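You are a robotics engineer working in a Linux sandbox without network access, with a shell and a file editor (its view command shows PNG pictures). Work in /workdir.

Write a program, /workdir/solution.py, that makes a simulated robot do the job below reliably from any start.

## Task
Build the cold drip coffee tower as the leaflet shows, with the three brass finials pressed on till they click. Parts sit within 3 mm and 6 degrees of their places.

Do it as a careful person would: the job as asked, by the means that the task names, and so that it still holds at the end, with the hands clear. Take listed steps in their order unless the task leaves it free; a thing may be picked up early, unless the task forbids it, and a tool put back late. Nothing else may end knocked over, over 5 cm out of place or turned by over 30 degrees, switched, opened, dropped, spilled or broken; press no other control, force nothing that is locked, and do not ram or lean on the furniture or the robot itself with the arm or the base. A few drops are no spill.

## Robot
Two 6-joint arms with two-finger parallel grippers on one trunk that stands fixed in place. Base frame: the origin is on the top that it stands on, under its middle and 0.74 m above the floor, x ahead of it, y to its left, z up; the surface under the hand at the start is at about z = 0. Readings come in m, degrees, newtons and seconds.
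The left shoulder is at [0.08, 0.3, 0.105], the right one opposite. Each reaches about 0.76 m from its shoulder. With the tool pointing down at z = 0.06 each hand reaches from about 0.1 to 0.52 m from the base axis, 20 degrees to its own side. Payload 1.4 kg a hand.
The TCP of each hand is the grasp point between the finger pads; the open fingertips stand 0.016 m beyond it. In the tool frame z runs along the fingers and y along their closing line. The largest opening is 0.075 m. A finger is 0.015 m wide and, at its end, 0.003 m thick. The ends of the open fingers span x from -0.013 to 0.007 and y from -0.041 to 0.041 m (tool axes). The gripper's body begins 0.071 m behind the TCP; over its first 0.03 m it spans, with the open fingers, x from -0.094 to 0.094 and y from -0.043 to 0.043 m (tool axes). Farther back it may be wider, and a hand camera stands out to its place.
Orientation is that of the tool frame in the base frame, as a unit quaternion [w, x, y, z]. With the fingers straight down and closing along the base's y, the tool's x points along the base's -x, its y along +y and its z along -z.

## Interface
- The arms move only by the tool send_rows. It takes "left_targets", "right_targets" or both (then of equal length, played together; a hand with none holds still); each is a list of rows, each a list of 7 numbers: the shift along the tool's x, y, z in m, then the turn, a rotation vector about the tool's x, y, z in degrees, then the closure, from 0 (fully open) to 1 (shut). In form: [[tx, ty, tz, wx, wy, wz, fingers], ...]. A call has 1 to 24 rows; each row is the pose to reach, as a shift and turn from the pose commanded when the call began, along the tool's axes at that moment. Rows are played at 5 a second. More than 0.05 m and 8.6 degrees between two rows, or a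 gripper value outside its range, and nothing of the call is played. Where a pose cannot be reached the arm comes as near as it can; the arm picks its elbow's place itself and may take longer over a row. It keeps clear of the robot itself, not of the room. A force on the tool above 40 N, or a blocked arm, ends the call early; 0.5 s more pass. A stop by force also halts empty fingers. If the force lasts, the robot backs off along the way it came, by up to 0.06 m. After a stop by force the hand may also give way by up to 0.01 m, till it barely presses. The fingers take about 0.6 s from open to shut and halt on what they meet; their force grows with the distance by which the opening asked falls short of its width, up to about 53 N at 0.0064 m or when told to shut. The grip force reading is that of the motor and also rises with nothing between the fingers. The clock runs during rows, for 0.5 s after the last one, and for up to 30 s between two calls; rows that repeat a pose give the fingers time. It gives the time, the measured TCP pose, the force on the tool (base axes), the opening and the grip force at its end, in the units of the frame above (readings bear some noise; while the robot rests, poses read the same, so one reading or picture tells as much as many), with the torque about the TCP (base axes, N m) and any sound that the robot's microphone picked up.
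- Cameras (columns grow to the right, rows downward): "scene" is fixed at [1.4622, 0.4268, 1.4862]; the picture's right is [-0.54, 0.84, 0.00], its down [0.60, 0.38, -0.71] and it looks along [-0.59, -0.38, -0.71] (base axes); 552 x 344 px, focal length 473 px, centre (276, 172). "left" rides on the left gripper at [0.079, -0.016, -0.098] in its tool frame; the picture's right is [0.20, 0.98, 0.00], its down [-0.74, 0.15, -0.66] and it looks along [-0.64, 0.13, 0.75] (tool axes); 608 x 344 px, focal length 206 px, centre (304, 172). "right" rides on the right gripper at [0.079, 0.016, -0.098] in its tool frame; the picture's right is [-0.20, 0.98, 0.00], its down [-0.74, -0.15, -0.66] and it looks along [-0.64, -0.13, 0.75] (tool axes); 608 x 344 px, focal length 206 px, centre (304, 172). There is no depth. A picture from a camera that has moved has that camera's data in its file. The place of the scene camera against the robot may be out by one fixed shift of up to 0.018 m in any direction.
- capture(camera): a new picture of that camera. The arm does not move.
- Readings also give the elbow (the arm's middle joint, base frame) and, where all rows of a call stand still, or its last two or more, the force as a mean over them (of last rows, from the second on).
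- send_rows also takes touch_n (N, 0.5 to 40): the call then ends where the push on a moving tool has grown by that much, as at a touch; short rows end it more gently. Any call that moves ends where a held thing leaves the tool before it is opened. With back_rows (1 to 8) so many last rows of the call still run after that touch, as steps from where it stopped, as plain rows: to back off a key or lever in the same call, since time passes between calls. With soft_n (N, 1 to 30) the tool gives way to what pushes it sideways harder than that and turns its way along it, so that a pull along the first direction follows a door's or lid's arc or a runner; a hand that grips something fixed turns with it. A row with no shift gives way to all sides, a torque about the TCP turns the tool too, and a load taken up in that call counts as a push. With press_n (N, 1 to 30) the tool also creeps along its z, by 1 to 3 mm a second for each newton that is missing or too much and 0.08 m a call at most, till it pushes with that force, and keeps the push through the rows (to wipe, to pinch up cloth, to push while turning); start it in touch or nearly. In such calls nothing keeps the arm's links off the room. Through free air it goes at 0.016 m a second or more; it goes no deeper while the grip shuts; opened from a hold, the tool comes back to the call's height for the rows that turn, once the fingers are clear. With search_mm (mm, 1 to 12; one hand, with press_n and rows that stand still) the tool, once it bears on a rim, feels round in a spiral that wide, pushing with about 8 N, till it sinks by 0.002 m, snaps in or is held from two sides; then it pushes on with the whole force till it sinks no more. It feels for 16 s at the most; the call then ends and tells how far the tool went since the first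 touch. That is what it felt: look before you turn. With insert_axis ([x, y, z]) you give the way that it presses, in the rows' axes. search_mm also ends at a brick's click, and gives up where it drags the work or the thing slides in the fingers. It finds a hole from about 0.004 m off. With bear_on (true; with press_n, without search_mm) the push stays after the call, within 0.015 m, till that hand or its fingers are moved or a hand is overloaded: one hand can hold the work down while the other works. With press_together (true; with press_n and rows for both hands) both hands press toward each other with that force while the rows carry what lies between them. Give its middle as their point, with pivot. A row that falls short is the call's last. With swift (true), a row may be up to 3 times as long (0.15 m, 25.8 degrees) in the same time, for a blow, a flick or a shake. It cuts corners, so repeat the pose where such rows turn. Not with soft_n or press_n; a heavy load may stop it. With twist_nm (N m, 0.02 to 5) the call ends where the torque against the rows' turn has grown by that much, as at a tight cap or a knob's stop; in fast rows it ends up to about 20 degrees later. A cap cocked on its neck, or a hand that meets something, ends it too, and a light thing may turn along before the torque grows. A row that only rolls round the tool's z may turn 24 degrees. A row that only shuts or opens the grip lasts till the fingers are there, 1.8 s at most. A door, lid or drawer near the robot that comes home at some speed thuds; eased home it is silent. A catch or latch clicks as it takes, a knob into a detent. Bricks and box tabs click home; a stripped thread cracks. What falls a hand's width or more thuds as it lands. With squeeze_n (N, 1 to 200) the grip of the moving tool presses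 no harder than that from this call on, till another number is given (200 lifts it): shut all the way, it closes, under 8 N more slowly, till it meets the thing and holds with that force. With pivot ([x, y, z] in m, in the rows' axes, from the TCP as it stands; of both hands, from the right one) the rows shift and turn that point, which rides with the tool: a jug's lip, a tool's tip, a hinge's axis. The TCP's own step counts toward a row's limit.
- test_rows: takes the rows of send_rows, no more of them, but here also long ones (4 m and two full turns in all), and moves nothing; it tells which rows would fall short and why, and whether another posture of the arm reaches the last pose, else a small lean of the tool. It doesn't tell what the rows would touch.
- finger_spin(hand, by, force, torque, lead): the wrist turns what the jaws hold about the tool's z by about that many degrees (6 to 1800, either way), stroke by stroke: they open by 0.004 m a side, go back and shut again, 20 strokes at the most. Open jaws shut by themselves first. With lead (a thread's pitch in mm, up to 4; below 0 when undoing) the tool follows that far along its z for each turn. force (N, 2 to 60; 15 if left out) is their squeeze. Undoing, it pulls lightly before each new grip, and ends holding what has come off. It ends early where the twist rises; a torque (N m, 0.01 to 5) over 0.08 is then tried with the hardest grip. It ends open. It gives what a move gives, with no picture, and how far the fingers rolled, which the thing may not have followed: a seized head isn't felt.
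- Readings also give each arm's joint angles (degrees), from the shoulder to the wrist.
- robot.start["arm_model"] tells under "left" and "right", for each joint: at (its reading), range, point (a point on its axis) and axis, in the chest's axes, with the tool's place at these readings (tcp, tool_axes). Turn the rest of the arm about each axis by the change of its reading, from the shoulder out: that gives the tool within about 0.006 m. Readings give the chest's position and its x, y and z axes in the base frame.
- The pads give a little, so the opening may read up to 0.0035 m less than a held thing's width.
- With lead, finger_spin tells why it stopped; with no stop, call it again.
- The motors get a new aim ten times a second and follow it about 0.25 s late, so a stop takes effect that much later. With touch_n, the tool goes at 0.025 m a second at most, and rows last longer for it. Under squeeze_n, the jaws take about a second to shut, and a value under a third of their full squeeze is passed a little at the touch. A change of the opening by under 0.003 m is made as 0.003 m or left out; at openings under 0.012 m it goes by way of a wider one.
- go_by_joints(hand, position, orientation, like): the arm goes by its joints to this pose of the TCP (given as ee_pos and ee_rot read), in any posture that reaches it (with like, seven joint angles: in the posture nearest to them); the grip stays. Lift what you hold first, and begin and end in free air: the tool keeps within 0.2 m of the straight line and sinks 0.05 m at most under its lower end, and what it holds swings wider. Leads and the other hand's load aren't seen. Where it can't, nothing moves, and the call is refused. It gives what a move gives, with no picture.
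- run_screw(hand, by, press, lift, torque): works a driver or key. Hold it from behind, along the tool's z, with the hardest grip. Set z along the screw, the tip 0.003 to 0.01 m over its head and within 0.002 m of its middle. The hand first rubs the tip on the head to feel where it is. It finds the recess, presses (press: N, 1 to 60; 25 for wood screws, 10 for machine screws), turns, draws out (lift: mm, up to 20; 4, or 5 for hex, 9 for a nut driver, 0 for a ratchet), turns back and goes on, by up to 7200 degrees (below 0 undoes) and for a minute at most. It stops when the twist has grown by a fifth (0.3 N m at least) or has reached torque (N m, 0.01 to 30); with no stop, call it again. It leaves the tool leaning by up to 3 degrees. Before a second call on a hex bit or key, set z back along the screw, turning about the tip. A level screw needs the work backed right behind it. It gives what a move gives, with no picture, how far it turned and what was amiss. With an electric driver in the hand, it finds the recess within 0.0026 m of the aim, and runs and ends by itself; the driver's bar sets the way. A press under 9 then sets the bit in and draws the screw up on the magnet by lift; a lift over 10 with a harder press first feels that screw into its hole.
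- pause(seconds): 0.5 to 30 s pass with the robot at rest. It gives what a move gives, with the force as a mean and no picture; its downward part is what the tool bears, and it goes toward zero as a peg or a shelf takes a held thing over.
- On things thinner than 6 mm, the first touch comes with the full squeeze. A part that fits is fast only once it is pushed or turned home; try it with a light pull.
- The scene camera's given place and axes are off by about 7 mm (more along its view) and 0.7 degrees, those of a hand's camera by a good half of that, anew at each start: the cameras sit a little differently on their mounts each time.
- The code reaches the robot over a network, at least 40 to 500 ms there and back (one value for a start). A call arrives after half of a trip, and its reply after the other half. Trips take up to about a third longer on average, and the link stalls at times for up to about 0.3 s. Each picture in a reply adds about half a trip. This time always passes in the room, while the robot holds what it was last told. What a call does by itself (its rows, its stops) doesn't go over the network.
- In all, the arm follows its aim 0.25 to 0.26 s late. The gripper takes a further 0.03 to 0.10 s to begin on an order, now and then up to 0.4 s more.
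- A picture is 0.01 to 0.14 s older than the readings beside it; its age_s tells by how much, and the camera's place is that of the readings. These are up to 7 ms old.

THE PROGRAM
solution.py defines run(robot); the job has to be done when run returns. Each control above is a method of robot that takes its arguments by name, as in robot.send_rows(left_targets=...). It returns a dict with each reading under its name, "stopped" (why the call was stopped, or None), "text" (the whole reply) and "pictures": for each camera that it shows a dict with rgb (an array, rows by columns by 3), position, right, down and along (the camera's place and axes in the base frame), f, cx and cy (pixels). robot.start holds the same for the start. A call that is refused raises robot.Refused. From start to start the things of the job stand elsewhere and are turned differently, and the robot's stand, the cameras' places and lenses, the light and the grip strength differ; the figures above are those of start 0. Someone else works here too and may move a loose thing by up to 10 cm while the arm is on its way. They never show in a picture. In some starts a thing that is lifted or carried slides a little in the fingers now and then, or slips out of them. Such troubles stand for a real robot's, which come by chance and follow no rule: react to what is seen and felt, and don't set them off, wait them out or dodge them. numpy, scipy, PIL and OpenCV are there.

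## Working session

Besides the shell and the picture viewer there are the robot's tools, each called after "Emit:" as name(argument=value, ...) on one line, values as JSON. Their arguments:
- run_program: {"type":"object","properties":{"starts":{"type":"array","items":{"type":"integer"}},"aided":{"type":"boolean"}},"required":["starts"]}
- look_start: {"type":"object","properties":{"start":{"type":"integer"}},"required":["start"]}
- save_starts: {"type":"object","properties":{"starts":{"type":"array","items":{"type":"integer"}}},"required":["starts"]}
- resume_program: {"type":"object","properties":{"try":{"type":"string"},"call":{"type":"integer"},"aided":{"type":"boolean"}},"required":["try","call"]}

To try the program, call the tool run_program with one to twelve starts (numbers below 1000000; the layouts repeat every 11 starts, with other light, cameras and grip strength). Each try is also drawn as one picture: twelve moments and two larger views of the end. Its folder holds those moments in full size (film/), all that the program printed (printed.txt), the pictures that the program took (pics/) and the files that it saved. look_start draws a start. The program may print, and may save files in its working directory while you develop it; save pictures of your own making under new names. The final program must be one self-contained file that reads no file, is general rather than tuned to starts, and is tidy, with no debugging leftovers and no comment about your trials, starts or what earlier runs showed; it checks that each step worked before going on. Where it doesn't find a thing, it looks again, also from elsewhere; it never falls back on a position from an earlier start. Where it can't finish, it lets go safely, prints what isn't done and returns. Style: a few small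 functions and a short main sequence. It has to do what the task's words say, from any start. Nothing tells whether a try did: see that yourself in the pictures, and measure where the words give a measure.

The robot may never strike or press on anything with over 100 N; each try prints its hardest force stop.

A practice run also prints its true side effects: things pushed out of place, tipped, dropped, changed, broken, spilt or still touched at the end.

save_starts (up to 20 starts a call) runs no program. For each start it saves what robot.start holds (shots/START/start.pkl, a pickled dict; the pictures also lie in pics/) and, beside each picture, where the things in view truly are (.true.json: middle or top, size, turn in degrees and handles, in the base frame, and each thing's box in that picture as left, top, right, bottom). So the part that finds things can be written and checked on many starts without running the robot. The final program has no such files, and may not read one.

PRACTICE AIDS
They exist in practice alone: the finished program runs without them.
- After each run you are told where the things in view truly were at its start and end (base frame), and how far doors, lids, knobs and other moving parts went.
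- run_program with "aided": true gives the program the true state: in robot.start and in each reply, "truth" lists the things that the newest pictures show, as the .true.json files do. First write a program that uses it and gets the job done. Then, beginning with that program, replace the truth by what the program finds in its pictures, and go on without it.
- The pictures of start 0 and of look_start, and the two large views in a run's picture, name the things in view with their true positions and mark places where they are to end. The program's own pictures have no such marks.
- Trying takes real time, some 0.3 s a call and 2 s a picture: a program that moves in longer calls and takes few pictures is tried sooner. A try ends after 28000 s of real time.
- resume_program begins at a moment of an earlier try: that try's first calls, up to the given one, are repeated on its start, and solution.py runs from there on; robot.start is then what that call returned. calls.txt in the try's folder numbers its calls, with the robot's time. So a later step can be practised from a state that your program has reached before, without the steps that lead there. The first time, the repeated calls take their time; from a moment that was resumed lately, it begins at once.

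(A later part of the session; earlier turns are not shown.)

```bash
cd /workdir; ls; wc -l src/*; ls runs | tail -20
```

```text
__pycache__
dev
pics
runs
say.txt
shots
solution.py
src
start0
v
  154 src/p1_frames.py
  172 src/p2_shapes.py
  209 src/p3_belief.py
  220 src/p4_vision.py
  203 src/p5_scene.py
  103 src/p6_motion.py
  210 src/p7_finding.py
  424 src/p8_skills.py
  151 src/p9_main.py
 1846 total
024_start26
024_start27
024_start28
024_start29
024_start30
025_start23
025_start25
025_start27
025_start28
025_start29
025_start31
025_start32
025_start33
026_start27
026_start29
026_start31
026_start33
027_start27
027_start29
027_start31
```

```bash
cd /workdir; cat src/p1* src/p2* src/p3*
```

```text
"""Builds the cold drip coffee tower with the right hand while the left hand's camera looks on.

The parts are known by their shapes. Their outlines are fitted to the hand cameras' pictures, and one
Kalman filter keeps the places of all parts together with the errors of the arms and cameras.
Lengths are in metres and angles in degrees unless a name or comment says otherwise.
"""
import collections
import contextlib
import functools
import itertools

import cv2
import numpy as np
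from numpy.linalg import inv, norm
from scipy.spatial import ConvexHull
from scipy.spatial.transform import Rotation

MM = 0.001
RANDOM = np.random.default_rng(0)


class Trouble(Exception):
    """A step did not work."""


class Unreachable(Trouble):
    """The arm cannot get there, and has not moved."""


# ---------------------------------------------------------------- frames

def shift(x=0.0, y=0.0, z=0.0):
    """Shifted frame, or a stack of them."""
    frame = np.zeros(np.shape(x + y + z) + (4, 4)) + np.eye(4)
    frame[..., 0, 3], frame[..., 1, 3], frame[..., 2, 3] = x, y, z
    return frame


def turn(axis, angle):
    """Frame, or stack of frames, turned about 'x', 'y' or 'z'."""
    i, j = {'x': (1, 2), 'y': (2, 0), 'z': (0, 1)}[axis]
    frame = np.zeros(np.shape(angle) + (4, 4)) + np.eye(4)
    frame[..., i, i] = frame[..., j, j] = np.cos(np.radians(angle))
    frame[..., j, i] = np.sin(np.radians(angle))
    frame[..., i, j] = -frame[..., j, i]
    return frame


def from_twist(twist):
    """Frame of a shift and a rotation vector in radians."""
    frame = shift(*twist[:3])
    frame[:3, :3] = cv2.Rodrigues(np.array(twist[3:], float))[0]
    return frame


def to_twist(frame):
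    return np.r_[frame[:3, 3], Rotation.from_matrix(frame[:3, :3]).as_rotvec()]


def adjoint(frame):
    """Takes a small twist about a frame to the same twist about the origin."""
    matrix = np.kron(np.eye(2), frame[:3, :3])
    matrix[:3, 3:] = np.cross(frame[:3, 3], frame[:3, :3].T).T
    return matrix


def carry(frame, points):
    return points @ np.swapaxes(frame[..., :3, :3], -1, -2) + frame[..., None, :3, 3]


def unit(vectors):
    return vectors / (norm(vectors, axis=-1, keepdims=True) + 1e-12)


def lean(frame):
    """Angle between a frame's z axis and the vertical."""
    return np.degrees(np.arccos(np.clip(frame[2, 2], -1, 1)))


def apart(frame, goal):
    """One length for how far a frame is shifted and turned from another."""
    off = inv(goal) @ frame
    return max(norm(off[:3, 3] * [1, 1, 0.7]), 0.04 * norm(to_twist(off)[3:]))


def spread(across, up, tilt, spin):
    """Standard deviations of a twist, from millimetres and degrees."""
    return np.r_[across * MM, across * MM, up * MM, np.radians([tilt, tilt, spin])]


def pointing(heading, tilt):
    """Tool tilted from straight down toward a heading, jaws level and the camera on the low side."""
    return turn('z', heading) @ turn('y', 180 - tilt)


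# ---------------------------------------------------------------- kinematics

JOINTS = [('z', shift(0.06, -0.3, 0.105)), ('y', shift(x=0.02)), ('y', shift(z=0.264)),
          ('y', shift(-0.06, 0, 0.245)), ('x', shift(z=0.074)), ('y', shift())]
SHOULDER = JOINTS[0][1][:2, 3]
FLANGE = turn('x', -90) @ shift(0.044, 0, 0.1664)
LIMITS = np.array([[-148, -88, 2, -88, 12, -118], [173, 118, 175, 88, 168, 118]])
STIFFNESS = np.radians([80, 80, 80, 10, 10, 10])  # N m per degree
MIRROR = {'right': np.eye(4), 'left': np.diag([1.0, -1, 1, 1])}


def forward(hand, joints):
    """Frames of the six links and of the tool, for one posture or a stack of them."""
    frames = [np.eye(4)]
    for (axis, offset), angle in zip(JOINTS, np.moveaxis(joints, -1, 0)):
        frames.append(frames[-1] @ offset @ turn(axis, angle))
    return [MIRROR[hand] @ frame @ MIRROR[hand] for frame in frames[1:] + [frames[-1] @ FLANGE]]


def inverse(hand, tool):
    """Elbow-up joint angles for a tool frame or a stack of them; NaN where there are none."""
    wrist = inv(JOINTS[0][1]) @ MIRROR[hand] @ tool @ MIRROR[hand] @ inv(FLANGE)
    heading = np.degrees(np.arctan2(wrist[..., 1, 3], wrist[..., 0, 3]))
    wrist = turn('z', -heading) @ wrist
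    pitch = (np.arctan2(wrist[..., 0, 1], wrist[..., 2, 1]) + np.pi / 2) % (2 * np.pi) - np.pi / 2
    out = wrist[..., 0, 3] - 0.02 - 0.074 * np.sin(pitch)
    up = wrist[..., 2, 3] - 0.074 * np.cos(pitch)
    upper, fore = 0.264, np.hypot(0.06, 0.245)
    cosine = (out ** 2 + up ** 2 - upper ** 2 - fore ** 2) / (2 * upper * fore)
    bend = np.arccos(np.where(abs(cosine) < 0.98, cosine, np.nan))
    shoulder = np.arctan2(out, up) - np.arctan2(fore * np.sin(bend), upper + fore * np.cos(bend))
    elbow = bend + np.arctan2(0.06, 0.245)
    return np.degrees(np.stack([np.radians(heading), shoulder, elbow, pitch - shoulder - elbow,
                                np.arccos(np.clip(wrist[..., 1, 1], -1, 1)),
                                np.arctan2(wrist[..., 1, 0], -wrist[..., 1, 2])], -1))


def overhang(joints):
    """How far the wrist stands out from the shoulder's axis."""
    upper, fore, wrist = np.radians(np.moveaxis(np.cumsum(joints[..., 1:4], axis=-1), -1, 0))
    return 0.02 + 0.264 * np.sin(upper) + 0.245 * np.sin(fore) - 0.06 * np.cos(fore) + 0.074 * np.sin(wrist)


def joint_twists(hand, frames):
    """The twist about the origin that one radian of each joint gives the tool, as columns."""
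    axes = np.array([frame[:3, 'xyz'.index(axis)] * (1 if axis == 'y' else MIRROR[hand][1, 1])
                     for (axis, _), frame in zip(JOINTS, frames)])
    return np.c_[np.cross([frame[:3, 3] for frame in frames[:6]], axes), axes].T


def gravity_torques(hand, joints):
    frames = forward(hand, joints)
    twists, at = joint_twists(hand, frames), [frame[:3, 3] for frame in frames]
    masses = [(2, 1.4, (at[1] + at[2]) / 2), (3, 1.0, (at[2] + at[3]) / 2), (4, 0.85, at[4]),
              (6, 0.8, (frames[6] @ [-0.04, 0, -0.1, 1])[:3])]
    return sum((np.arange(6) < moved_by) * (np.array([0, 0, -1, -y, x, 0]) @ twists) * 9.81 * mass
               for moved_by, mass, (x, y, _) in masses)


# ---------------------------------------------------------------- shapes

class Piece:
    """A convex solid of one material."""

    def __init__(self, material, points):
        hull = ConvexHull(points)
        self.material, self.facets, self.corners = material, hull.equations, points[hull.vertices]
        self.planes = self.facets[np.unique(self.facets.round(6), axis=0, return_index=True)[1]]
        self.triangles = points[hull.simplices]
        self.middle = (points.min(0) + points.max(0)) / 2
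        self.radius = norm(points - self.middle, axis=1).max()
        self.thickness = max((-(self.corners @ self.planes[:, :3].T + self.planes[:, 3]).min(0)).min(), 0.002)
        facet, corner = np.nonzero(hull.neighbors > np.arange(len(self.facets))[:, None])
        self.sides = np.stack([facet, hull.neighbors[facet, corner]])
        self.ends = np.stack([points[hull.simplices[facet, (corner + k) % 3]] for k in (1, 2)])

    def outline(self, eye):
        """Ends of the edges that bound the piece as seen from the eye, and a point inside each."""
        facing = self.facets @ np.r_[eye, 1] > 0
        start, end = self.ends[:, facing[self.sides[0]] != facing[self.sides[1]]]
        return start, end, self.corners.mean(0) + 0 * start

    def entry(self, eye, rays):
        """How far along each unit ray the piece is met; infinity where it is missed."""
        depth = np.full(len(rays), np.inf)
        along = rays @ (self.middle - eye)
        near = (along > -self.radius) & (norm(self.middle - eye) ** 2 - along ** 2 < self.radius ** 2)
        if near.any():
            rate = rays[near] @ self.planes[:, :3].T + 1e-12
            cut = -(self.planes @ np.r_[eye, 1]) / rate
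            enter, leave = np.where(rate < 0, cut, 0).max(1), np.where(rate > 0, cut, np.inf).min(1)
            depth[near] = np.where((0 < enter) & (enter < leave), enter, np.inf)
        return depth

    def scatter(self, count):
        return (RANDOM.dirichlet(np.ones(3), (len(self.triangles), count // len(self.triangles) + 1))
                @ self.triangles).reshape(-1, 3)

    def distance(self, points):
        """Never more than the distance of each point from the piece; below zero inside."""
        return (points @ self.planes[:, :3].T + self.planes[:, 3]).max(-1)


class Rim:
    """The edge of a round hole in a top face, with the material outside it."""

    def __init__(self, material, radius, z, x=0.0, y=0.0, thickness=0.006):
        self.material, self.thickness, self.middle = material, thickness, np.array([x, y, z])
        self.corners = ring(radius, z) + [x, y, 0]

    def outline(self, eye):
        start = self.corners if unit(eye - self.middle)[2] > 0.25 else self.corners[:0]
        return start, np.roll(start, 1, 0), 2 * start - self.middle


class Shape:
    """Convex pieces, the rims of their holes, and dots all over their surface."""

    def __init__(self, pieces, rims=(), spacing=0.008):
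        self.pieces, self.rims = pieces, list(rims)
        self.corners = np.concatenate([piece.corners for piece in pieces])
        self.low, self.high = self.corners.min(0), self.corners.max(0)
        self.middle = (self.low + self.high) / 2
        self.radius = norm(self.corners - self.middle, axis=1).max()
        shares = np.linspace(0, 1, 30)[:, None, None]
        dots = [self.corners] + [(piece.ends[0] + shares * (piece.ends[1] - piece.ends[0])).reshape(-1, 3)
                                 for piece in pieces]
        dots = np.concatenate(dots + [piece.scatter(3000) for piece in pieces])
        self.dots = dots[np.unique((dots - self.low) // spacing, axis=0, return_index=True)[1]]

    def box_distance(self, points):
        return norm(np.maximum(abs(points - self.middle) - (self.high - self.low) / 2, 0), axis=-1)

    def distance(self, points, reach=0.03):
        """Never more than the distance of each point from the shape; rough beyond the reach, below zero inside."""
        distance = self.box_distance(points)
        near = distance < reach
        if near.any():
            exact = np.min([piece.distance(points[near]) for piece in self.pieces], axis=0)
            distance[near] = np.where(distance[near] > 0, np.maximum(exact, distance[near]), exact)
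        return distance


def ring(radius, z, sides=32):
    angles = np.arange(sides) * 2 * np.pi / sides
    return np.c_[radius * np.cos(angles), radius * np.sin(angles), np.full(sides, z)]


def lathe(material, *profile):
    """A turned piece from (radius, height) pairs in millimetres."""
    sides = 32 if max(radius for radius, _ in profile) > 12 else 20
    return Piece(material, np.concatenate([ring(radius, z, sides) for radius, z in profile]) * MM)


def block(material, *boxes):
    """The hull of boxes, each given as ranges of x, y and z in millimetres."""
    return Piece(material, np.array([c for box in boxes for c in itertools.product(*box)], float) * MM)


def plate(corner, middle, *layers):
    """A rounded triangle with a hole in each corner and a wide one in the middle, in layers of material and heights."""
    arcs = [hole @ turn('z', angle) @ shift(x=corner) for hole in HOLES for angle in range(-60, 61, 24)]
    pieces = [Piece(material, np.array([[*arc[:2, 3], z] for arc in arcs for z in heights])) for material, *heights in layers]
    top = layers[-1][-1]
    return Shape(pieces, [Rim('walnut', 0.0058, top, *hole[:2, 3]) for hole in HOLES] + [Rim('walnut', middle, top)])


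@functools.lru_cache(maxsize=None)
def jaws(opening):
    """Both fingers in the tool's frame."""
    pieces = []
    for side in (-1, 1):
        tip, neck, shoulder, root = [(x, side * (opening / 2 / MM + np.array(y)), (z,)) for x, y, z in FINGER]
        pieces += [block('hand', tip, neck), block('hand', neck, shoulder, root)]
    return Shape(pieces, spacing=0.007)


def limb(*balls):
    """The hull of balls, each given as x, y, z and radius in millimetres."""
    sphere = unit(np.array([c for c in itertools.product((-1, 0, 1), repeat=3) if any(c)], float))
    return Piece('hand', np.concatenate([np.array(ball[:3]) + ball[3] * sphere for ball in balls]) * MM)


def hinge(half_width, *discs):
    """The hull of level cylinders, each given as x, z and radius in millimetres."""
    return Piece('hand', np.concatenate([ring(radius, y, 12)[:, [0, 2, 1]] + [x, 0, z]
                                         for x, z, radius in discs for y in (-half_width, half_width)]) * MM)


FINGER = [((-4.3, 6.3), (0, 3), 16), ((-22.7, 6.1), (0, 6.3), -6.5), ((-53, 6.3), (4.3, 22.9), -47.5),
          ((-72.2, 5), (4.5, 24.5), -54.4)]
HOLES = [turn('z', angle) @ shift(x=0.067) for angle in (0, 120, 240)]
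SHAPES = {
    'base': plate(0.0277, 0.042, ('rubber', 0, 0.006), ('walnut', 0.006, 0.024)),
    'shelf': plate(0.0215, 0.0205, ('walnut', 0, 0.012)),
    'rack': Shape([block('oak', ((-99, 99), (-73, 73), (0, 22)))]),
    'leaflet': Shape([block('paper', ((-1, 0), (-208, 208), (0,)), ((-145, -144), (-208, 208), (269,))),
                      block('faint', ((-195, -5), (-204, 204), (0,)), ((-148,), (-204, 204), (262,)))], spacing=0.03),
    'drip dish': Shape([lathe('faint', (40.5, 0), (40.5, 15.5)), lathe('steel', (40.5, 15.5), (40.5, 16))]),
    'carafe': Shape([lathe('glass', (31, 0), (35, 4.5), (35, 54.7), (22.7, 77.6)),
                     lathe('glass', (22.7, 77.6), (22.9, 88))]),
    'funnel': Shape([lathe('faint', (15.5, 0), (19, 8.2)), lathe('white', (26, 8.2), (26, 24))]),
    'pale post': Shape([lathe('brass', (5, 0), (5, 14)), lathe('oak', (9, 14), (9, 139)),
                        lathe('brass', (5, 139), (5, 162), (3, 165))]),
    'coffee cylinder': Shape([lathe('glass', (19.5, 0), (19.5, 20)), lathe('glass', (28, 20), (28, 95))]),
    'filter': Shape([lathe('faint', (24.5, 0), (24.5, 4)), lathe('steel', (24.5, 4), (24.5, 4.5)),
                     lathe('faint', (2, 4.5), (2, 48.5)), lathe('black', (6, 48.5), (6, 62))]),
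    'spreader': Shape([lathe('faint', (23, 0), (24.3, 5.6)), lathe('red', (28, 5.6), (28, 19))]),
    'dark post': Shape([lathe('ebony', (9, 0), (9, 115)), lathe('brass', (5, 115), (5, 134), (3, 137))]),
    'finial': Shape([lathe('brass', (9.7, 0), (10.5, 18), (9.4, 22), (5.5, 26), (2, 27.2))]),
    'globe': Shape([lathe('glass', (19.6, 0), (19.6, 16)),
                    lathe('glass', (22, 16), (32.5, 24), (38.9, 34), (41.5, 47.7), (40, 58), (36.1, 70), (24.2, 84.7)),
                    lathe('glass', (24.2, 84.7), (24.3, 98))]),
    'lid': Shape([lathe('black', (20, 0), (21.8, 2), (21.8, 6)), lathe('black', (27, 6), (27, 17))],
                 [Rim('black', 0.004, 0.017)]),
    'needle': Shape([lathe('steel', (0.5, 0), (2.9, 7), (2.9, 104)), lathe('brass', (9.6, 104), (9.6, 119), (5, 122))]),
}
# The right arm's links, each with the number of the frame that it rides on.
LINKS = [
    (1, Shape([hinge(46, (0, 0, 36), (0, 264, 36))], spacing=0.02)),
    (2, Shape([hinge(50, (0, 0, 38), (-72, 0, 22), (-60, 20, 30)), hinge(40, (-60, 20, 32), (-60, 245, 35))], spacing=0.015)),
    (3, Shape([limb((0, 0, 0, 44), (-60, 0, 74, 44)), limb((-60, 0, 74, 40), (0, 0, 74, 40))], spacing=0.02)),
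    (6, Shape([block('hand', ((-92, 4), (-62, 62), (-88, -56))), limb((-44, 0, -100, 34), (-44, 0, -170, 34))],
              spacing=0.012)),
    (6, Shape([limb((87, 18, -107, 21)), limb((87, 18, -112, 9), (-15, 0, -125, 12))], spacing=0.01)),
]
POLE = Shape([lathe('hand', (52, 0), (52, 65)), lathe('hand', (24, 65), (24, 900))], spacing=0.1)
STAND = Shape([block('hand', ((22, 102), (-402, -198), (0, 8))), limb((60, -300, 0, 52), (60, -300, 100, 56))],
              spacing=0.1)


# ---------------------------------------------------------------- what is believed

class Belief:
    """Mean and covariance of everything that is estimated. As a parent of things it stands for the room."""

    def __init__(self, size=250):
        self.mean, self.cov, self.used = np.zeros(size), np.zeros((size, size)), 0
        self.pose, self.jacobian = np.eye(4), np.zeros((6, size))

    def claim(self, sigma):
        slot = slice(self.used, self.used + len(sigma))
        self.used = slot.stop
        self.forget(slot, sigma)
        return slot

    def forget(self, slot, sigma, keep=0.0):
        """Keeps a share of the entries' values and lets them relax toward the given spread."""
        keep = keep + np.zeros(len(sigma))
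        self.mean[slot] *= keep
        self.cov[slot] *= keep[:, None]
        self.cov[:, slot] *= keep
        self.loosen(slot, sigma * np.sqrt(1 - keep ** 2))

    def loosen(self, slot, sigma):
        self.cov[slot, slot] += np.diag(np.square(sigma))

    @contextlib.contextmanager
    def trial(self):
        """What is learnt within is dropped afterwards."""
        mean, cov = self.mean.copy(), self.cov.copy()
        yield
        self.mean, self.cov = mean, cov

    def measure(self, effect, miss, sigma):
        gain = self.cov @ effect.T @ inv(effect @ self.cov @ effect.T + np.eye(len(miss)) * sigma ** 2)
        self.mean, self.cov = self.mean + gain @ miss, self.cov - gain @ effect @ self.cov


class Thing:
    """A rigid thing that rides on its parent, off by an estimated twist. It has no parent until it is found."""

    def __init__(self, belief, kind):
        self.belief, self.kind, self.shape = belief, kind, SHAPES.get(kind)
        self.slot, self.parent, self.built = belief.claim(np.zeros(6)), None, None
        self.hints = []  # poses that it has had before it was taken or lost

    def put(self, parent, pose, sigma, pivot=None):
        """Starts the estimate afresh. The spread is taken about the pivot, an upright frame by default."""
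        pivot = shift(*pose[:3, 3]) if pivot is None else pivot
        self.parent, self.pivot, self.rest = parent, inv(parent.pose) @ pivot, inv(pivot) @ pose
        self.belief.forget(self.slot, sigma)

    def loosen(self, sigma):
        self.belief.loosen(self.slot, sigma)

    def loosen_along(self, step):
        step = np.r_[step @ (self.parent.pose @ self.pivot)[:3, :3], 0, 0, 0]
        self.belief.cov[self.slot, self.slot] += np.outer(step, step)

    def lose(self):
        self.hints, self.parent = [self.pose] + self.hints[-1:], None

    @property
    def root(self):
        return self.parent.root if isinstance(self.parent, Thing) else self

    @property
    def known(self):
        return self.root.parent is not None

    @property
    def anchor(self):
        return self.parent.pose @ self.pivot @ from_twist(self.belief.mean[self.slot])

    @property
    def pose(self):
        """Where it is or, while it is lost, where it was last."""
        return self.anchor @ self.rest if self.parent else self.hints[0]

    @property
    def middle(self):
        return carry(self.pose, self.shape.middle[None])[0]

    @property
    def jacobian(self):
        """The thing's twist about the origin for a change in each entry of the belief."""
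        jacobian, axes = self.parent.jacobian.copy(), self.parent.pose @ self.pivot
        axes[:3, 3] = self.anchor[:3, 3]
        jacobian[:, self.slot] = adjoint(axes)
        return jacobian


class Mast:
    """The bearer of the fixed camera."""
    RANGE = 3.0

    def __init__(self, belief, picture):
        self.camera, self.lens, self.table_colour = Thing(belief, 'camera'), belief.claim([0.009, 1.0, 1.0]), None
        pose = np.r_[np.transpose([picture[key] for key in ('right', 'down', 'along', 'position')]), [[0, 0, 0, 1]]]
        self.camera.put(belief, pose, spread(11, 11, 0.5, 0.5))


class Arm:
    """An arm whose tool is truly off its readings: as if each joint had a fixed error, a sag and some play,
    and the stand were shifted so as to make up for these in the starting posture."""
    RANGE = 0.45  # up to here its camera is trusted in a search
    OFFSET = np.array([0, 0, 0.5, 2.5, 0, 0])
    FIXED = np.r_[0.5, 0.8, 1.0, 2.8, 0.8, 1.6,  0, 0.1, 0.2, 0.5, 1.0, 0.1,  0, 0.3, 0, 0.1, 0.5, 0.3]
    PLAY = np.array([0.35, 0.3, 0.25, 0.3, 0.45, 0.45])
    MOUNT = shift(0.079, 0.016, -0.098) @ turn('z', 101.54) @ turn('x', -41.03)

    def __init__(self, belief, hand, reply):
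        self.belief, self.hand, self.joints, self.cached = belief, hand, None, (None, None)
        self.errors = belief.claim(np.r_[self.FIXED, self.PLAY])
        self.stand = belief.claim(spread(20, 12, 0.6, 0))
        self.lens = belief.claim([0.009, 1.0, 1.0])
        self.camera, self.fingers = Thing(belief, 'camera'), Thing(belief, 'fingers')
        self.read(reply)
        belief.measure((adjoint(shift(*-self.pose[:3, 3])) @ self.jacobian)[:3],
                       (forward(hand, self.joints)[6] - self.pose)[:3, 3], 0.002)
        self.camera.put(self, self.pose @ MIRROR[hand] @ self.MOUNT @ np.diag([MIRROR[hand][1, 1], 1, 1, 1]),
                        spread(3.5, 3.5, 0.4, 0.4))
        self.fingers.put(self, self.pose, np.zeros(6))
        self.command, self.closure, self.way = self.joints, 0.0, np.zeros(6)
        self.table_colour, self.load = None, None

    def read(self, reply):
        joints = np.array(reply[self.hand + '_joint angles'])[[0, 1, 3, 4, 5, 6]]
        if self.joints is not None:
            travel = abs(joints - self.joints)
            self.belief.forget(slice(self.errors.stop - 6, self.errors.stop), self.PLAY,
                               np.exp(-travel / 8 - 0.06 * (travel.max() > 0.15)))
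        self.reply, self.joints, self.opening = reply, joints, reply[self.hand + '_opening']
        self.terms, self.fingers.shape = self.error_terms(joints), jaws(round(self.opening, 4))

    def error_terms(self, joints):
        load = gravity_torques(self.hand, joints)
        return np.hstack([np.diag(term) for term in (np.ones(6), load, np.tanh(load / 0.1), np.ones(6))])

    def reading_for(self, joints):
        """What the joints will read when they truly stand at these angles."""
        terms = self.error_terms(joints - self.true_joints + self.joints)
        terms[:, -6:] *= np.exp(-abs(joints - self.true_joints) / 8)
        return joints - self.OFFSET - terms @ self.belief.mean[self.errors]

    @property
    def true_joints(self):
        return self.joints + self.OFFSET + self.terms @ self.belief.mean[self.errors]

    @property
    def base(self):
        return shift(0.005, 0, -0.002) @ turn('y', -0.6) @ from_twist(self.belief.mean[self.stand])

    def frames(self, joints):
        base = self.base
        return [base @ frame for frame in forward(self.hand, joints)]

    def reach(self, tool):
        """True joint angles for a tool frame or a stack of them; NaN where there are none."""
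        return inverse(self.hand, inv(self.base) @ tool)

    def headroom(self, joints):
        """How many degrees each joint of true postures keeps from its limits, both as read and as it really stands."""
        readings, real = joints - self.true_joints + self.joints, self.physical(joints)
        room = [readings - LIMITS[0], LIMITS[1] - readings, real - LIMITS[0] + 2, LIMITS[1] + 2 - real]
        return np.nan_to_num(np.min(room, axis=0), nan=-90)

    def relieved(self, tools, pivots):
        """Tool frames, tipped up about pivot frames as far as the limit of the wrist's pitch demands."""
        for _ in range(5):
            joints = np.nan_to_num(self.reach(tools))
            excess = np.maximum(2.5 - self.headroom(joints)[..., 3], 0) * (joints[..., 3] > 0)
            about = shift(*np.moveaxis(pivots[..., :3, 3], -1, 0)) @ turn('z', joints[..., 0] * MIRROR[self.hand][1, 1])
            tools = about @ turn('y', -0.55 * excess) @ inv(about) @ tools
        return tools

    @property
    def links(self):
        key = np.r_[self.true_joints, self.belief.mean[self.stand]].tobytes()
        if key != self.cached[0]:
            self.cached = key, self.frames(self.true_joints)
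        return self.cached[1]

    @property
    def pose(self):
        return self.links[-1]

    @property
    def jacobian(self):
        jacobian = self.belief.jacobian.copy()
        jacobian[:, self.errors] = np.radians(joint_twists(self.hand, self.links)) @ self.terms
        jacobian[:, self.stand] = np.eye(6)
        return jacobian

    def physical(self, joints):
        """The angles that the links really take, on the unshifted stand, to bring the tool where it is believed."""
        real = inverse(self.hand, self.frames(joints)[6])
        return np.where((abs(real - joints) < 45).all(-1, keepdims=True), real, joints)

    def bodies(self, real, carried=()):
        """Shapes and frames of the links at their real angles, and of things that ride on the tool."""
        frames = forward(self.hand, real)
        return ([(shape, frames[number] @ MIRROR[self.hand]) for number, shape in LINKS]
                + [(shape, frames[6] @ grip) for shape, grip in carried])

    def camera_at(self, tools):
        return tools @ inv(self.pose) @ self.camera.pose
```

```bash
cd /workdir; cat src/p4* src/p5*
```

```text
# ---------------------------------------------------------------- seeing

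# Mean and spread of log(red / green), log(blue / green) and log(brightness), each against the table's.
COLOURS = {
    'faint': ((0, 0, 0), (0.04, 0.04, 0.35)),
    'walnut': ((0.38, -0.32, -0.3), (0.07, 0.09, 0.45)),
    'oak': ((0.33, -0.47, -0.25), (0.06, 0.09, 0.45)),
    'ebony': ((0.32, -0.32, -1.35), (0.09, 0.13, 0.35)),
    'brass': ((0.38, -1.05, -0.6), (0.13, 0.33, 0.65)),
    'red': ((0.9, -0.15, -0.5), (0.25, 0.15, 0.5)),
    'white': ((0.12, -0.15, 0.25), (0.05, 0.06, 0.3)),
    'paper': ((0.135, -0.155, 0.45), (0.025, 0.025, 0.13)),
    'steel': ((0.10, -0.08, 0.0), (0.05, 0.06, 0.6)),
    'black': ((0.09, -0.06, -1.0), (0.07, 0.07, 0.55)),
    'rubber': ((0.04, 0.02, -1.4), (0.08, 0.08, 0.45)),
    'hand': ((0.11, -0.09, -1.1), (0.08, 0.08, 0.5)),
    'glass': ((-0.05, -0.07, -0.1), (0.06, 0.07, 0.35)),
}
MATERIALS = list(COLOURS)
SHADES, SHADE_SPREADS = np.array(list(COLOURS.values())).transpose(1, 0, 2)
GLASS, FAINT, BRASS, STEEL = map(MATERIALS.index, ('glass', 'faint', 'brass', 'steel'))


def sample(image, pixels):
    """Interpolated values of an image at any array of (column, row) places."""
    flat = pixels.reshape(-1, 2).astype(np.float32)
    grid = np.pad(flat, ((0, -len(flat) % 512 + 512), (0, 0))).reshape(-1, 512, 2)
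    values = cv2.remap(image, grid, None, cv2.INTER_LINEAR, borderMode=cv2.BORDER_REPLICATE)
    return values.reshape(-1, 3)[:len(flat)].reshape(pixels.shape[:-1] + (3,))


def likeness(colour, material):
    return 1 / (1 + (np.square((colour - SHADES[material]) / SHADE_SPREADS[material]) @ np.full(3, 1 / 6)) ** 2)


def tint(colour):
    """Grows with each layer of glass in front of a colour; about 0 for the bare table."""
    return 0.21 - np.hypot(colour[..., 0] + 0.12, colour[..., 1] + 0.17)


def support(inner, outer, material):
    """From 0 to 1, how well two colours pass for a material's edge and whatever lies beyond it."""
    step = np.square(inner - outer) @ np.array([0.06, 0.06, 0.15]) ** -2
    step = np.where(material == GLASS, np.square(np.maximum(tint(inner) - tint(outer), 0) / 0.02), step)
    facet = (material == BRASS) * np.clip((-0.55 - outer[..., 1]) / 0.2, 0, 1)  # brass on both sides
    return step / (1 + step) * np.where(material == GLASS, 1, likeness(inner, material)) * (1 - facet)


class View:
    """A picture from a hand's camera. It holds while the arms stand, or are recalled, as they were then."""

    def __init__(self, scene, arm, picture):
        self.scene, self.arm, self.belief, self.picture = scene, arm, scene.belief, picture
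        self.rgb = cv2.GaussianBlur(picture['rgb'].astype(np.float32), (0, 0), 0.7)
        self.readings = {each: each.reply for each in scene.arms.values()}
        self.size = np.array(self.rgb.shape[1::-1])
        if arm.table_colour is None:
            arm.table_colour = self.table_colour()
        logs = np.log((self.rgb + 8) / (arm.table_colour + 8)).astype(np.float32)
        self.colour = np.dstack([logs[..., 0] - logs[..., 1], logs[..., 2] - logs[..., 1], logs.mean(-1)])

    def recall(self):
        for arm, reply in self.readings.items():
            arm.read(reply)
        return self

    def table_colour(self):
        pixels, depth = self.project(np.mgrid[0.1:0.5:0.01, -0.6:0.4:0.01, 0:1].reshape(3, -1).T)
        rgb = sample(self.rgb, pixels[self.within(pixels, depth)])
        return np.median(rgb[(rgb[:, 2] > 1.08 * rgb[:, 0]) & (rgb[:, 2] > 70)], axis=0)

    @property
    def lens(self):
        zoom, *off = self.belief.mean[self.arm.lens]
        return self.picture['f'] * (1 + zoom), np.array([self.picture['cx'], self.picture['cy']]) - 0.5 + off

    def project(self, points):
        focal, centre = self.lens
        local = carry(inv(self.arm.camera.pose), points)
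        return centre + focal * local[..., :2] / np.maximum(local[..., 2:], 1e-3), local[..., 2]

    def within(self, pixels, depth, border=4):
        inside = abs(pixels - (self.size - 1) / 2) < (self.size - 1) / 2 - border
        return (depth > 0.02) & inside[..., 0] & inside[..., 1]

    def hits(self, pixels, solids):
        """For each piece that some pixel's ray meets: its owner, the piece and the distances."""
        (focal, centre), camera = self.lens, self.arm.camera.pose
        rays = unit(np.c_[(pixels - centre) / focal, np.ones(len(pixels))])
        for owner, shape, pose in solids:
            seen_from = inv(pose) @ camera
            eye, local = seen_from[:3, 3], rays @ seen_from[:3, :3].T
            if (local @ (shape.middle - eye)).max() ** 2 > norm(shape.middle - eye) ** 2 - shape.radius ** 2:
                for piece in shape.pieces:
                    yield owner, piece, piece.entry(eye, local)

    def contour(self, thing, spacing=3.5):
        """Points on the thing's visible outline: place, pixel, outward normal, material, room inside."""
        pose, camera, focal = thing.pose, self.arm.camera.pose, self.lens[0]
        eye, found = (inv(pose) @ camera)[:3, 3], []
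        for number, part in enumerate(thing.shape.pieces + thing.shape.rims):
            start, end, inside = part.outline(eye)
            lengths = focal * norm(unit(start - eye) - unit(end - eye), axis=1)
            places = np.arange(spacing / 2, lengths.sum(), spacing)
            edge = np.searchsorted(lengths.cumsum(), places)
            points = end[edge] + (start - end)[edge] * ((lengths.cumsum()[edge] - places) / lengths[edge])[:, None]
            normals = np.cross(start - eye, end - eye)[edge]
            normals *= np.sign((normals * (eye - inside[edge])).sum(1, keepdims=True))
            found.append(np.c_[points, normals, np.tile([MATERIALS.index(part.material), part.thickness, number],
                                                        (len(edge), 1))])
        found = np.concatenate(found)
        points = carry(pose, found[:, :3])
        pixels, depth = self.project(points)
        normals = unit((found[:, 3:6] @ pose[:3, :3].T @ camera[:3, :3])[:, :2])
        material, room = found[:, 6].astype(int), found[:, 7] * focal / np.maximum(depth, 0.02) / 2
        keep = self.within(pixels, depth) & (material != FAINT)
        if keep.any():
            keep[keep] = self.unhidden(thing, found[keep, 8], material[keep], pixels[keep], normals[keep],
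                                       norm(points[keep] - camera[:3, 3], axis=1))
        return points[keep], pixels[keep], normals[keep], material[keep], room[keep]

    def unhidden(self, thing, number, material, pixels, normals, distance):
        """Leaves out what is covered, and edges that have their own material beyond them."""
        probes = np.concatenate([pixels + step * normals for step in (0, -3, 3)])
        keep, on_rim = np.ones(len(pixels), bool), number >= len(thing.shape.pieces)
        for owner, piece, depth in self.hits(probes, self.scene.solids()):
            at, inside, beyond = depth.reshape(3, -1)
            own = owner is thing and number == thing.shape.pieces.index(piece)
            blends = (material == MATERIALS.index(piece.material)) & ~on_rim & np.isfinite(beyond)
            covers = (at < distance - 0.0007) | (np.minimum(inside, beyond) < distance - 0.012)
            keep &= own | ~(blends | covers & (piece.material != 'glass' or (material == GLASS) & (owner is not thing)))
        return keep

    def unknowns(self, thing):
        """Independent ways, one standard deviation each, in which the belief may be wrong about this sight."""
        apart = adjoint(inv(thing.anchor)) @ (thing.jacobian - self.arm.camera.jacobian)
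        effect = np.r_[apart * np.r_[1, 1, 1, 0.1, 0.1, 0.1][:, None], np.eye(len(self.belief.mean))[self.arm.lens] * MM]
        variance, axes = np.linalg.eigh(effect @ self.belief.cov @ effect.T)
        keep = variance > 1e-13
        return self.belief.cov @ effect.T @ axes[:, keep] / np.sqrt(variance[keep])

    def motion(self, thing, points, ways):
        """How far each point's pixel moves for each of the ways."""
        camera, focal = self.arm.camera.pose, self.lens[0]
        twists = adjoint(inv(camera)) @ (thing.jacobian - self.arm.camera.jacobian) @ ways
        local = carry(inv(camera), points)
        speed = twists[:3] + np.cross(twists[3:].T, local[:, None]).transpose(0, 2, 1)
        slope, lens = (local[:, :2] / local[:, 2:])[..., None], ways[self.arm.lens]
        return focal * ((speed[:, :2] - slope * speed[:, 2:]) / local[:, 2:, None] + slope * lens[0]) + lens[1:]

    def backing(self, pixels, normals, material, room, reach):
        inner = sample(self.colour, pixels - np.clip(room, 0.5, reach)[:, None] * normals)
        return support(inner, sample(self.colour, pixels + reach * normals), material)

    def rough_fit(self, thing, ways):
        """Searches the ways by random trials of shrinking spread for the best backed outline."""
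        points, pixels, normals, material, room = self.contour(thing)
        pick = RANDOM.permutation(len(points))[:110]
        motion = self.motion(thing, points[pick], ways)
        variance, axes = np.linalg.eigh(np.einsum('nik,nil->kl', motion, motion) / len(pick))
        scale, axes = np.sqrt(variance[variance > 0.4]), axes[:, variance > 0.4]
        if not len(scale):
            return np.zeros(ways.shape[1])
        count = int(np.clip(60 * np.prod(1 + scale / 2), 150, 5000))
        trials = RANDOM.normal(size=(count, len(scale))) * RANDOM.uniform(0.5, 1.7, (count, 1))
        for reach in [np.clip(scale.max() * share, 2, 6) for share in (0.5, 0.35, 0.2)] + [2, 1.5]:
            moved = pixels[pick] + (motion @ axes @ trials.T).transpose(2, 0, 1)
            backing = self.backing(moved, normals[pick], material[pick], room[pick], reach).mean(1)
            best = trials[np.argsort(np.square(trials).sum(1) / 2 - backing * min(len(points), 150) * 0.7)[:25]]
            jitter = RANDOM.normal(size=(300, len(scale))) * np.minimum(reach * 0.35 / scale, 0.5)
            trials = np.r_[best, np.tile(best, (12, 1)) + jitter]
        return axes @ best[0]

    def edges(self, pixels, normals, material, room, reach):
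        """Offset of the likeliest edge along each normal, to a fraction of a pixel, and its backing."""
        steps = np.arange(-reach, reach + 0.01, 0.5)
        line = pixels + steps[:, None, None] * normals
        backing = self.backing(line, normals, material, room, 2)
        contrast = sample(self.rgb, line - np.clip(room, 0.5, 2)[:, None] * normals) - sample(self.rgb, line + 2 * normals)
        slope = ((sample(self.rgb, line - normals / 2) - sample(self.rgb, line + normals / 2)) * unit(contrast)).sum(-1)
        best = (backing * np.sqrt(np.maximum(slope, 0)) * np.exp(-0.3 * (steps[:, None] / reach) ** 2)).argmax(0)
        each, near = np.arange(len(best)), np.arange(-1.5, 1.51, 0.25)
        line = pixels + (steps[best] + near[:, None])[..., None] * normals
        slope = ((sample(self.rgb, line - normals / 2) - sample(self.rgb, line + normals / 2))
                 * contrast[best, each]).sum(-1)
        slope = np.maximum(slope - 0.5 * slope.max(0), 0) + 1e-9
        return steps[best] + near @ slope / slope.sum(0), backing[best, each]

    def fit(self, thing, need=0.45):
        """Fits the thing's outline and returns the share of it that was found, or NaN if it is out of sight.

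        The belief takes the result only if that share is as high as needed.
        """
        if len(self.contour(thing)[0]) < 5:
            return np.nan
        belief, prior, ways = self.belief, self.belief.mean.copy(), self.unknowns(thing)
        state, share = np.r_[self.rough_fit(thing, ways), 0], 0.0
        for reach, width in ((3, 1.2), (2, 0.7), (1.5, 0.5)):
            belief.mean = prior + ways @ state[:-1]
            points, pixels, normals, material, room = self.contour(thing)
            if len(points) < 4:
                share = 0.0
                break
            offset, backing = self.edges(pixels, normals, material, room, reach)
            rows = np.c_[np.einsum('ni,nik->nk', normals, self.motion(thing, points, ways)), np.full(len(points), 0.25)]
            wanted = offset + rows[:, :-1] @ state[:-1]
            for _ in range(4):
                miss = wanted - rows @ state
                weight = backing ** 2 / (1 + (miss / width) ** 2) / (0.35 ** 2 * (1 + len(points) / 30))
                certainty = np.eye(len(state)) + rows.T @ (rows * weight[:, None])
                state = np.linalg.solve(certainty, rows.T @ (weight * wanted))
            found = (abs(wanted - rows @ state) < 0.8) & (backing > 0.35)
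            share = np.average(found, weights=1 - 0.7 * (material == STEEL)) * min(len(found) / 10, 1)
        belief.mean = prior
        if share >= need:
            belief.mean = prior + ways @ state[:-1]
            belief.cov -= ways @ (np.eye(len(state)) - inv(certainty))[:-1, :-1] @ ways.T
        return share


# ---------------------------------------------------------------- planning

KEEP_OUT = 0.032  # the arms refuse to come closer than this to the robot's other parts
LEVER = np.array([7, 7, 6, 4, 3, 2]) * MM  # about how far a degree of each joint moves the hand
# What stands on the table, in groups that are sought together; and what stands in the rack, and where.
INVENTORY = [['base', 'shelf', 'shelf'], ['rack', 'leaflet'], ['drip dish', 'funnel', 'filter', 'spreader', 'lid'],
             ['carafe', 'coffee cylinder', 'globe']]
STOCK = [(kind, shift(x, y, z)) for kind, y, z in (('dark post', 0, 0.022), ('pale post', 0.05, 0.008), ('finial', -0.05, 0.022))
         for x in (-0.026, 0.024, 0.074)] + [('needle', shift(-0.074, 0, 0.004))]


class Scene:
    def __init__(self, robot):
        self.robot, self.belief, self.site = robot, Belief(), None
        self.ground = []  # places that are known to be on the table
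        self.clicks = self.knocks = 0
        self.arms = {hand: Arm(self.belief, hand, robot.start) for hand in MIRROR}
        self.mast = Mast(self.belief, robot.start['pictures']['scene'])
        self.safe_height = 0.27  # above all that may stand where it is not believed to
        self.things = [Thing(self.belief, kind) for kinds in INVENTORY for kind in kinds]
        rack, = self.every('rack')
        rack.put(self.belief, np.eye(4), np.zeros(6))
        for kind, offset in STOCK:
            self.things.append(Thing(self.belief, kind))
            self.things[-1].put(rack, offset, spread(1.5, 1, 1, 0))
        rack.parent = None

    def every(self, *kinds):
        return [thing for thing in self.things if thing.kind in kinds]

    def gap(self, thing, poses):
        """How far a thing would keep from all others in a pose, or in each of a stack of them."""
        return np.min([other.shape.distance(carry(inv(other.pose) @ poses, thing.shape.dots)).min(-1)
                       for other in self.things if other.known and other is not thing], axis=0)

    def solids(self):
        """Owner, shape and pose of all that is known to stand in the room."""
        solids = [(thing, thing.shape, thing.pose) for thing in self.things if thing.known]
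        for arm in self.arms.values():
            solids += [(arm, shape, pose) for shape, pose in arm.bodies(arm.physical(arm.true_joints)) + [(STAND, MIRROR[arm.hand])]]
            solids.append((arm.fingers, arm.fingers.shape, arm.pose))
        return solids + [(None, POLE, np.eye(4))]


class Space:
    """The room as one arm meets it. What its tool carries may come as close as it likes to the things touched.

    What rides on a lost thing is avoided where it was last.
    """

    def __init__(self, scene, arm, touched=(), carried=None, expected=()):
        held = [(thing.shape, inv(arm.pose) @ thing.pose) for thing in (arm.fingers, arm.load) if thing]
        astray = [thing for thing in scene.things if not thing.known and thing.parent and thing.root.hints]
        self.arm, self.carried, self.safe_height = arm, carried or held, 0.2 if astray else scene.safe_height
        solids = [solid for solid in scene.solids() if solid[0] not in (arm, arm.fingers, arm.load or arm)]
        solids += [(thing, thing.shape, thing.pose) for thing in astray] + [(None, shape, pose) for shape, pose in expected]
        self.owners, self.touched = [owner for owner, _, _ in solids], touched
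        self.obstacles = [(shape, inv(pose)) for _, shape, pose in solids]
        self.balls = np.array([[*carry(pose, shape.middle[None])[0], shape.radius] for _, shape, pose in solids])
        self.robot = np.array([owner not in scene.things for owner in self.owners])
        self.untouched = np.array([owner not in touched for owner in self.owners])

    def nearest(self, shape, pose, gap, which, more=()):
        """Lowers the gap, for a stack of poses of a shape, to its distance from some of the obstacles."""
        middle = carry(pose, shape.middle[None])
        near = (norm(middle - self.balls[:, :3], axis=2) < self.balls[:, 3] + shape.radius + gap[:, None]).any(0)
        for solid, into in [*itertools.compress(self.obstacles, near & which), *more]:
            close = solid.box_distance(carry(into, middle)[:, 0]) < shape.radius + np.maximum(gap, 0)
            if close.any():
                dots = carry((into @ pose)[close], shape.dots)
                gap[close] = np.minimum(gap[close], solid.distance(dots, np.maximum(gap[close, None], 1e-6)).min(1))
        return gap

    def gaps(self, joints):
        """For a stack of postures: the gap to the nearest thing (0.03 at most), and that to the table.

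        The wrist also keeps away from the shoulder's axis, where the arm would swing round.
        """
        arm, real = self.arm, self.arm.physical(joints)
        bodies = arm.bodies(real, self.carried)
        gap = np.minimum(np.minimum(overhang(real), overhang(joints)) - 0.025, 0.03)
        for shape, pose in arm.bodies(real - arm.true_joints + arm.joints, self.carried):
            gap = self.nearest(shape, pose, gap + KEEP_OUT, self.robot) - KEEP_OUT
        own = [(STAND, MIRROR[arm.hand]), (bodies[0][0], inv(bodies[0][1]))]
        for number, (shape, pose) in enumerate(bodies):
            gap = self.nearest(shape, pose, gap, ~self.robot & (self.untouched | (number < len(LINKS))), own * (number > 1))
        return gap, np.min([carry(pose, shape.corners)[..., 2].min(1) for shape, pose in bodies[1:]], axis=0)

    def ease(self, tools):
        """How easily rows of tool frames are reached: 1 or more is ample, below 0 is impossible."""
        joints = self.arm.reach(tools)
        ease = np.fmin(self.arm.headroom(joints).min(-1) / 2.5, (overhang(joints) - 0.02) / 0.06).min(1)
        if (ease > 0).any():
            gap, height = self.gaps(joints[ease > 0].reshape(-1, 6))
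            least = np.minimum(gap, np.where(height > 0.001, np.inf, height - 0.001)).reshape(-1, tools.shape[1]).min(1)
            ease[ease > 0] = np.minimum(ease[ease > 0], least / 0.015)
        return np.minimum(ease, 1) + 0.1 * np.minimum(ease, 2)

    def open_view(self, eye, target, spare, unless=()):
        """Whether nothing but the things named stands between the eye and what lies within spare of the target."""
        line = np.linspace(eye, target + unit(eye - target) * spare, 40)
        near = (norm(line[:, None] - self.balls[:, :3], axis=2) < self.balls[:, 3]).any(0)
        near &= [owner not in unless for owner in self.owners]
        return all(solid.distance(carry(into, line)).min() > 0.004
                   for solid, into in itertools.compress(self.obstacles, near))


def off_centre(cameras, target):
    """How far a point lies from the part of the picture that the fingers leave free; 1 is that part's border."""
    right, down, ahead = np.einsum('ni,nij->jn', unit(target - cameras[:, :3, 3]), cameras[:, :3, :3])
    return np.hypot(right / 0.75, (down + 0.33) / 0.28) + 9 * (ahead < 0)


def between(start, end, step):
    return np.linspace(start, end, 2 + int(norm((end - start) * LEVER) / step))


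def route(space, start, goal):
    """Postures to pass through, well clear of things and, away from the ends, above all loose parts."""
    ends = np.array([start, goal])
    (end_gaps, end_heights), end_places = space.gaps(ends), space.arm.frames(ends)[6][:, :2, 3]

    def free_part(line):
        gap, height = space.gaps(line)
        away = norm((line[:, None] - ends) * LEVER, axis=2)
        aside = norm(space.arm.frames(line)[6][:, None, :2, 3] - end_places, axis=2)
        free = ((gap > np.minimum(0.027 * care, (end_gaps + 0.2 * care * away).min(1) - 0.001))
                & (height > np.minimum(space.safe_height, (end_heights + 0.7 * care * aside).min(1) - 0.003)))
        return line[:len(line) if free.all() else free.argmin()]

    def passable(first, last):
        line = between(first, last, 0.015)
        return len(free_part(line[1::4])) == len(line[1::4]) and len(free_part(line)) == len(line)

    for care in (1, 0.6, 0.3):
        path = [start, goal] if passable(start, goal) else grow_trees(free_part, ends)
        if path:
            break
    else:
        raise Unreachable('no free way for the arm')
    for _ in range(40 * (len(path) > 2)):
        first, last = np.sort(RANDOM.choice(len(path) - 1, 2, replace=len(path) < 3))
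        cut = [path[i] + (path[i + 1] - path[i]) * np.clip(RANDOM.uniform(-0.4, 1.4), 0, 1) for i in (first, last)]
        if first < last and passable(*cut):
            path = path[:first + 1] + cut + path[last + 1:]
            path = path[:1] + [joints for before, joints in zip(path, path[1:]) if norm(joints - before) > 1e-6]
    return path


def grow_trees(free_part, ends):
    """Grows a random tree from each end until the two meet; each node is the path that leads to it."""
    low = np.maximum(ends.min(0) - [35, 50, 60, 40, 25, 25], LIMITS[0] + 8)
    high = np.minimum(ends.max(0) + [35, 15, 25, 30, 25, 25], LIMITS[1] - 5)
    trees = [[[ends[0]]], [[ends[1]]]]
    for attempt in range(250):
        aim = RANDOM.uniform(low, high)
        for side, length in ((attempt % 2, 12), (1 - attempt % 2, None)):
            nearest = min(trees[side], key=lambda path: norm((path[-1] - aim) * LEVER))
            line = between(nearest[-1], aim, 0.015)[1:]
            reached = free_part(line[:length])
            if not len(reached):
                break
            trees[side].append(nearest + [reached[-1]])
            if length is None and len(reached) == len(line):
                return trees[0][-1] + trees[1][-1][-2::-1]
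            aim = reached[-1]
    return None


def viewpoint(space, target, distance, slope, across=None, spare=0.05, unless=()):
    """A posture from which the camera sees the target from about that far and at about that slope.

    The line of sight is square to the direction across, if one is given.
    """
    arm, found = space.arm, []
    low, high = np.array([[-120, -70, 25, -70, 28, -105], [150 if arm.hand == 'right' else 105, 70, 155, 84, 152, 105]])

    def seeing(joints):
        tools = arm.frames(joints)[6]
        cameras = arm.camera_at(tools)
        sight, astray = target - cameras[:, :3, 3], off_centre(cameras, target)
        cost = (2 * abs(np.log(norm(sight, axis=1) / distance)) + astray ** 2
                + abs(np.degrees(np.arcsin(-unit(sight)[:, 2])) - slope) / 25
                + 0.6 * norm((joints - arm.true_joints) * LEVER, axis=1))
        if across is not None:
            cost += 1.5 * (unit(sight[:, :2]) @ unit(across[:2])) ** 2
        order = np.argsort(cost)
        order = order[((astray < 0.9) & (np.minimum(tools[:, 2, 3], cameras[:, 2, 3] - 0.02) > space.safe_height))[order]]
        for first in range(0, min(len(order), 900), 60):
            some = order[first:first + 60]
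            gap, height = space.gaps(joints[some])
            for index in some[(gap >= 0.025) & (height > space.safe_height) & (arm.headroom(joints[some]).min(1) > 1)]:
                if space.open_view(cameras[index, :3, 3], target, spare, unless):
                    yield joints[index]

    for scatter in (None, 14, 9, 5):
        trials = RANDOM.choice(found, 4000) + RANDOM.normal(0, scatter, (4000, 6)) if found else RANDOM.uniform(low, high, (30000, 6))
        found = list(itertools.islice(seeing(np.clip([*found, *trials], low, high)), 12))
    if not found:
        raise Unreachable('no place to look from')
    return found[0]
```

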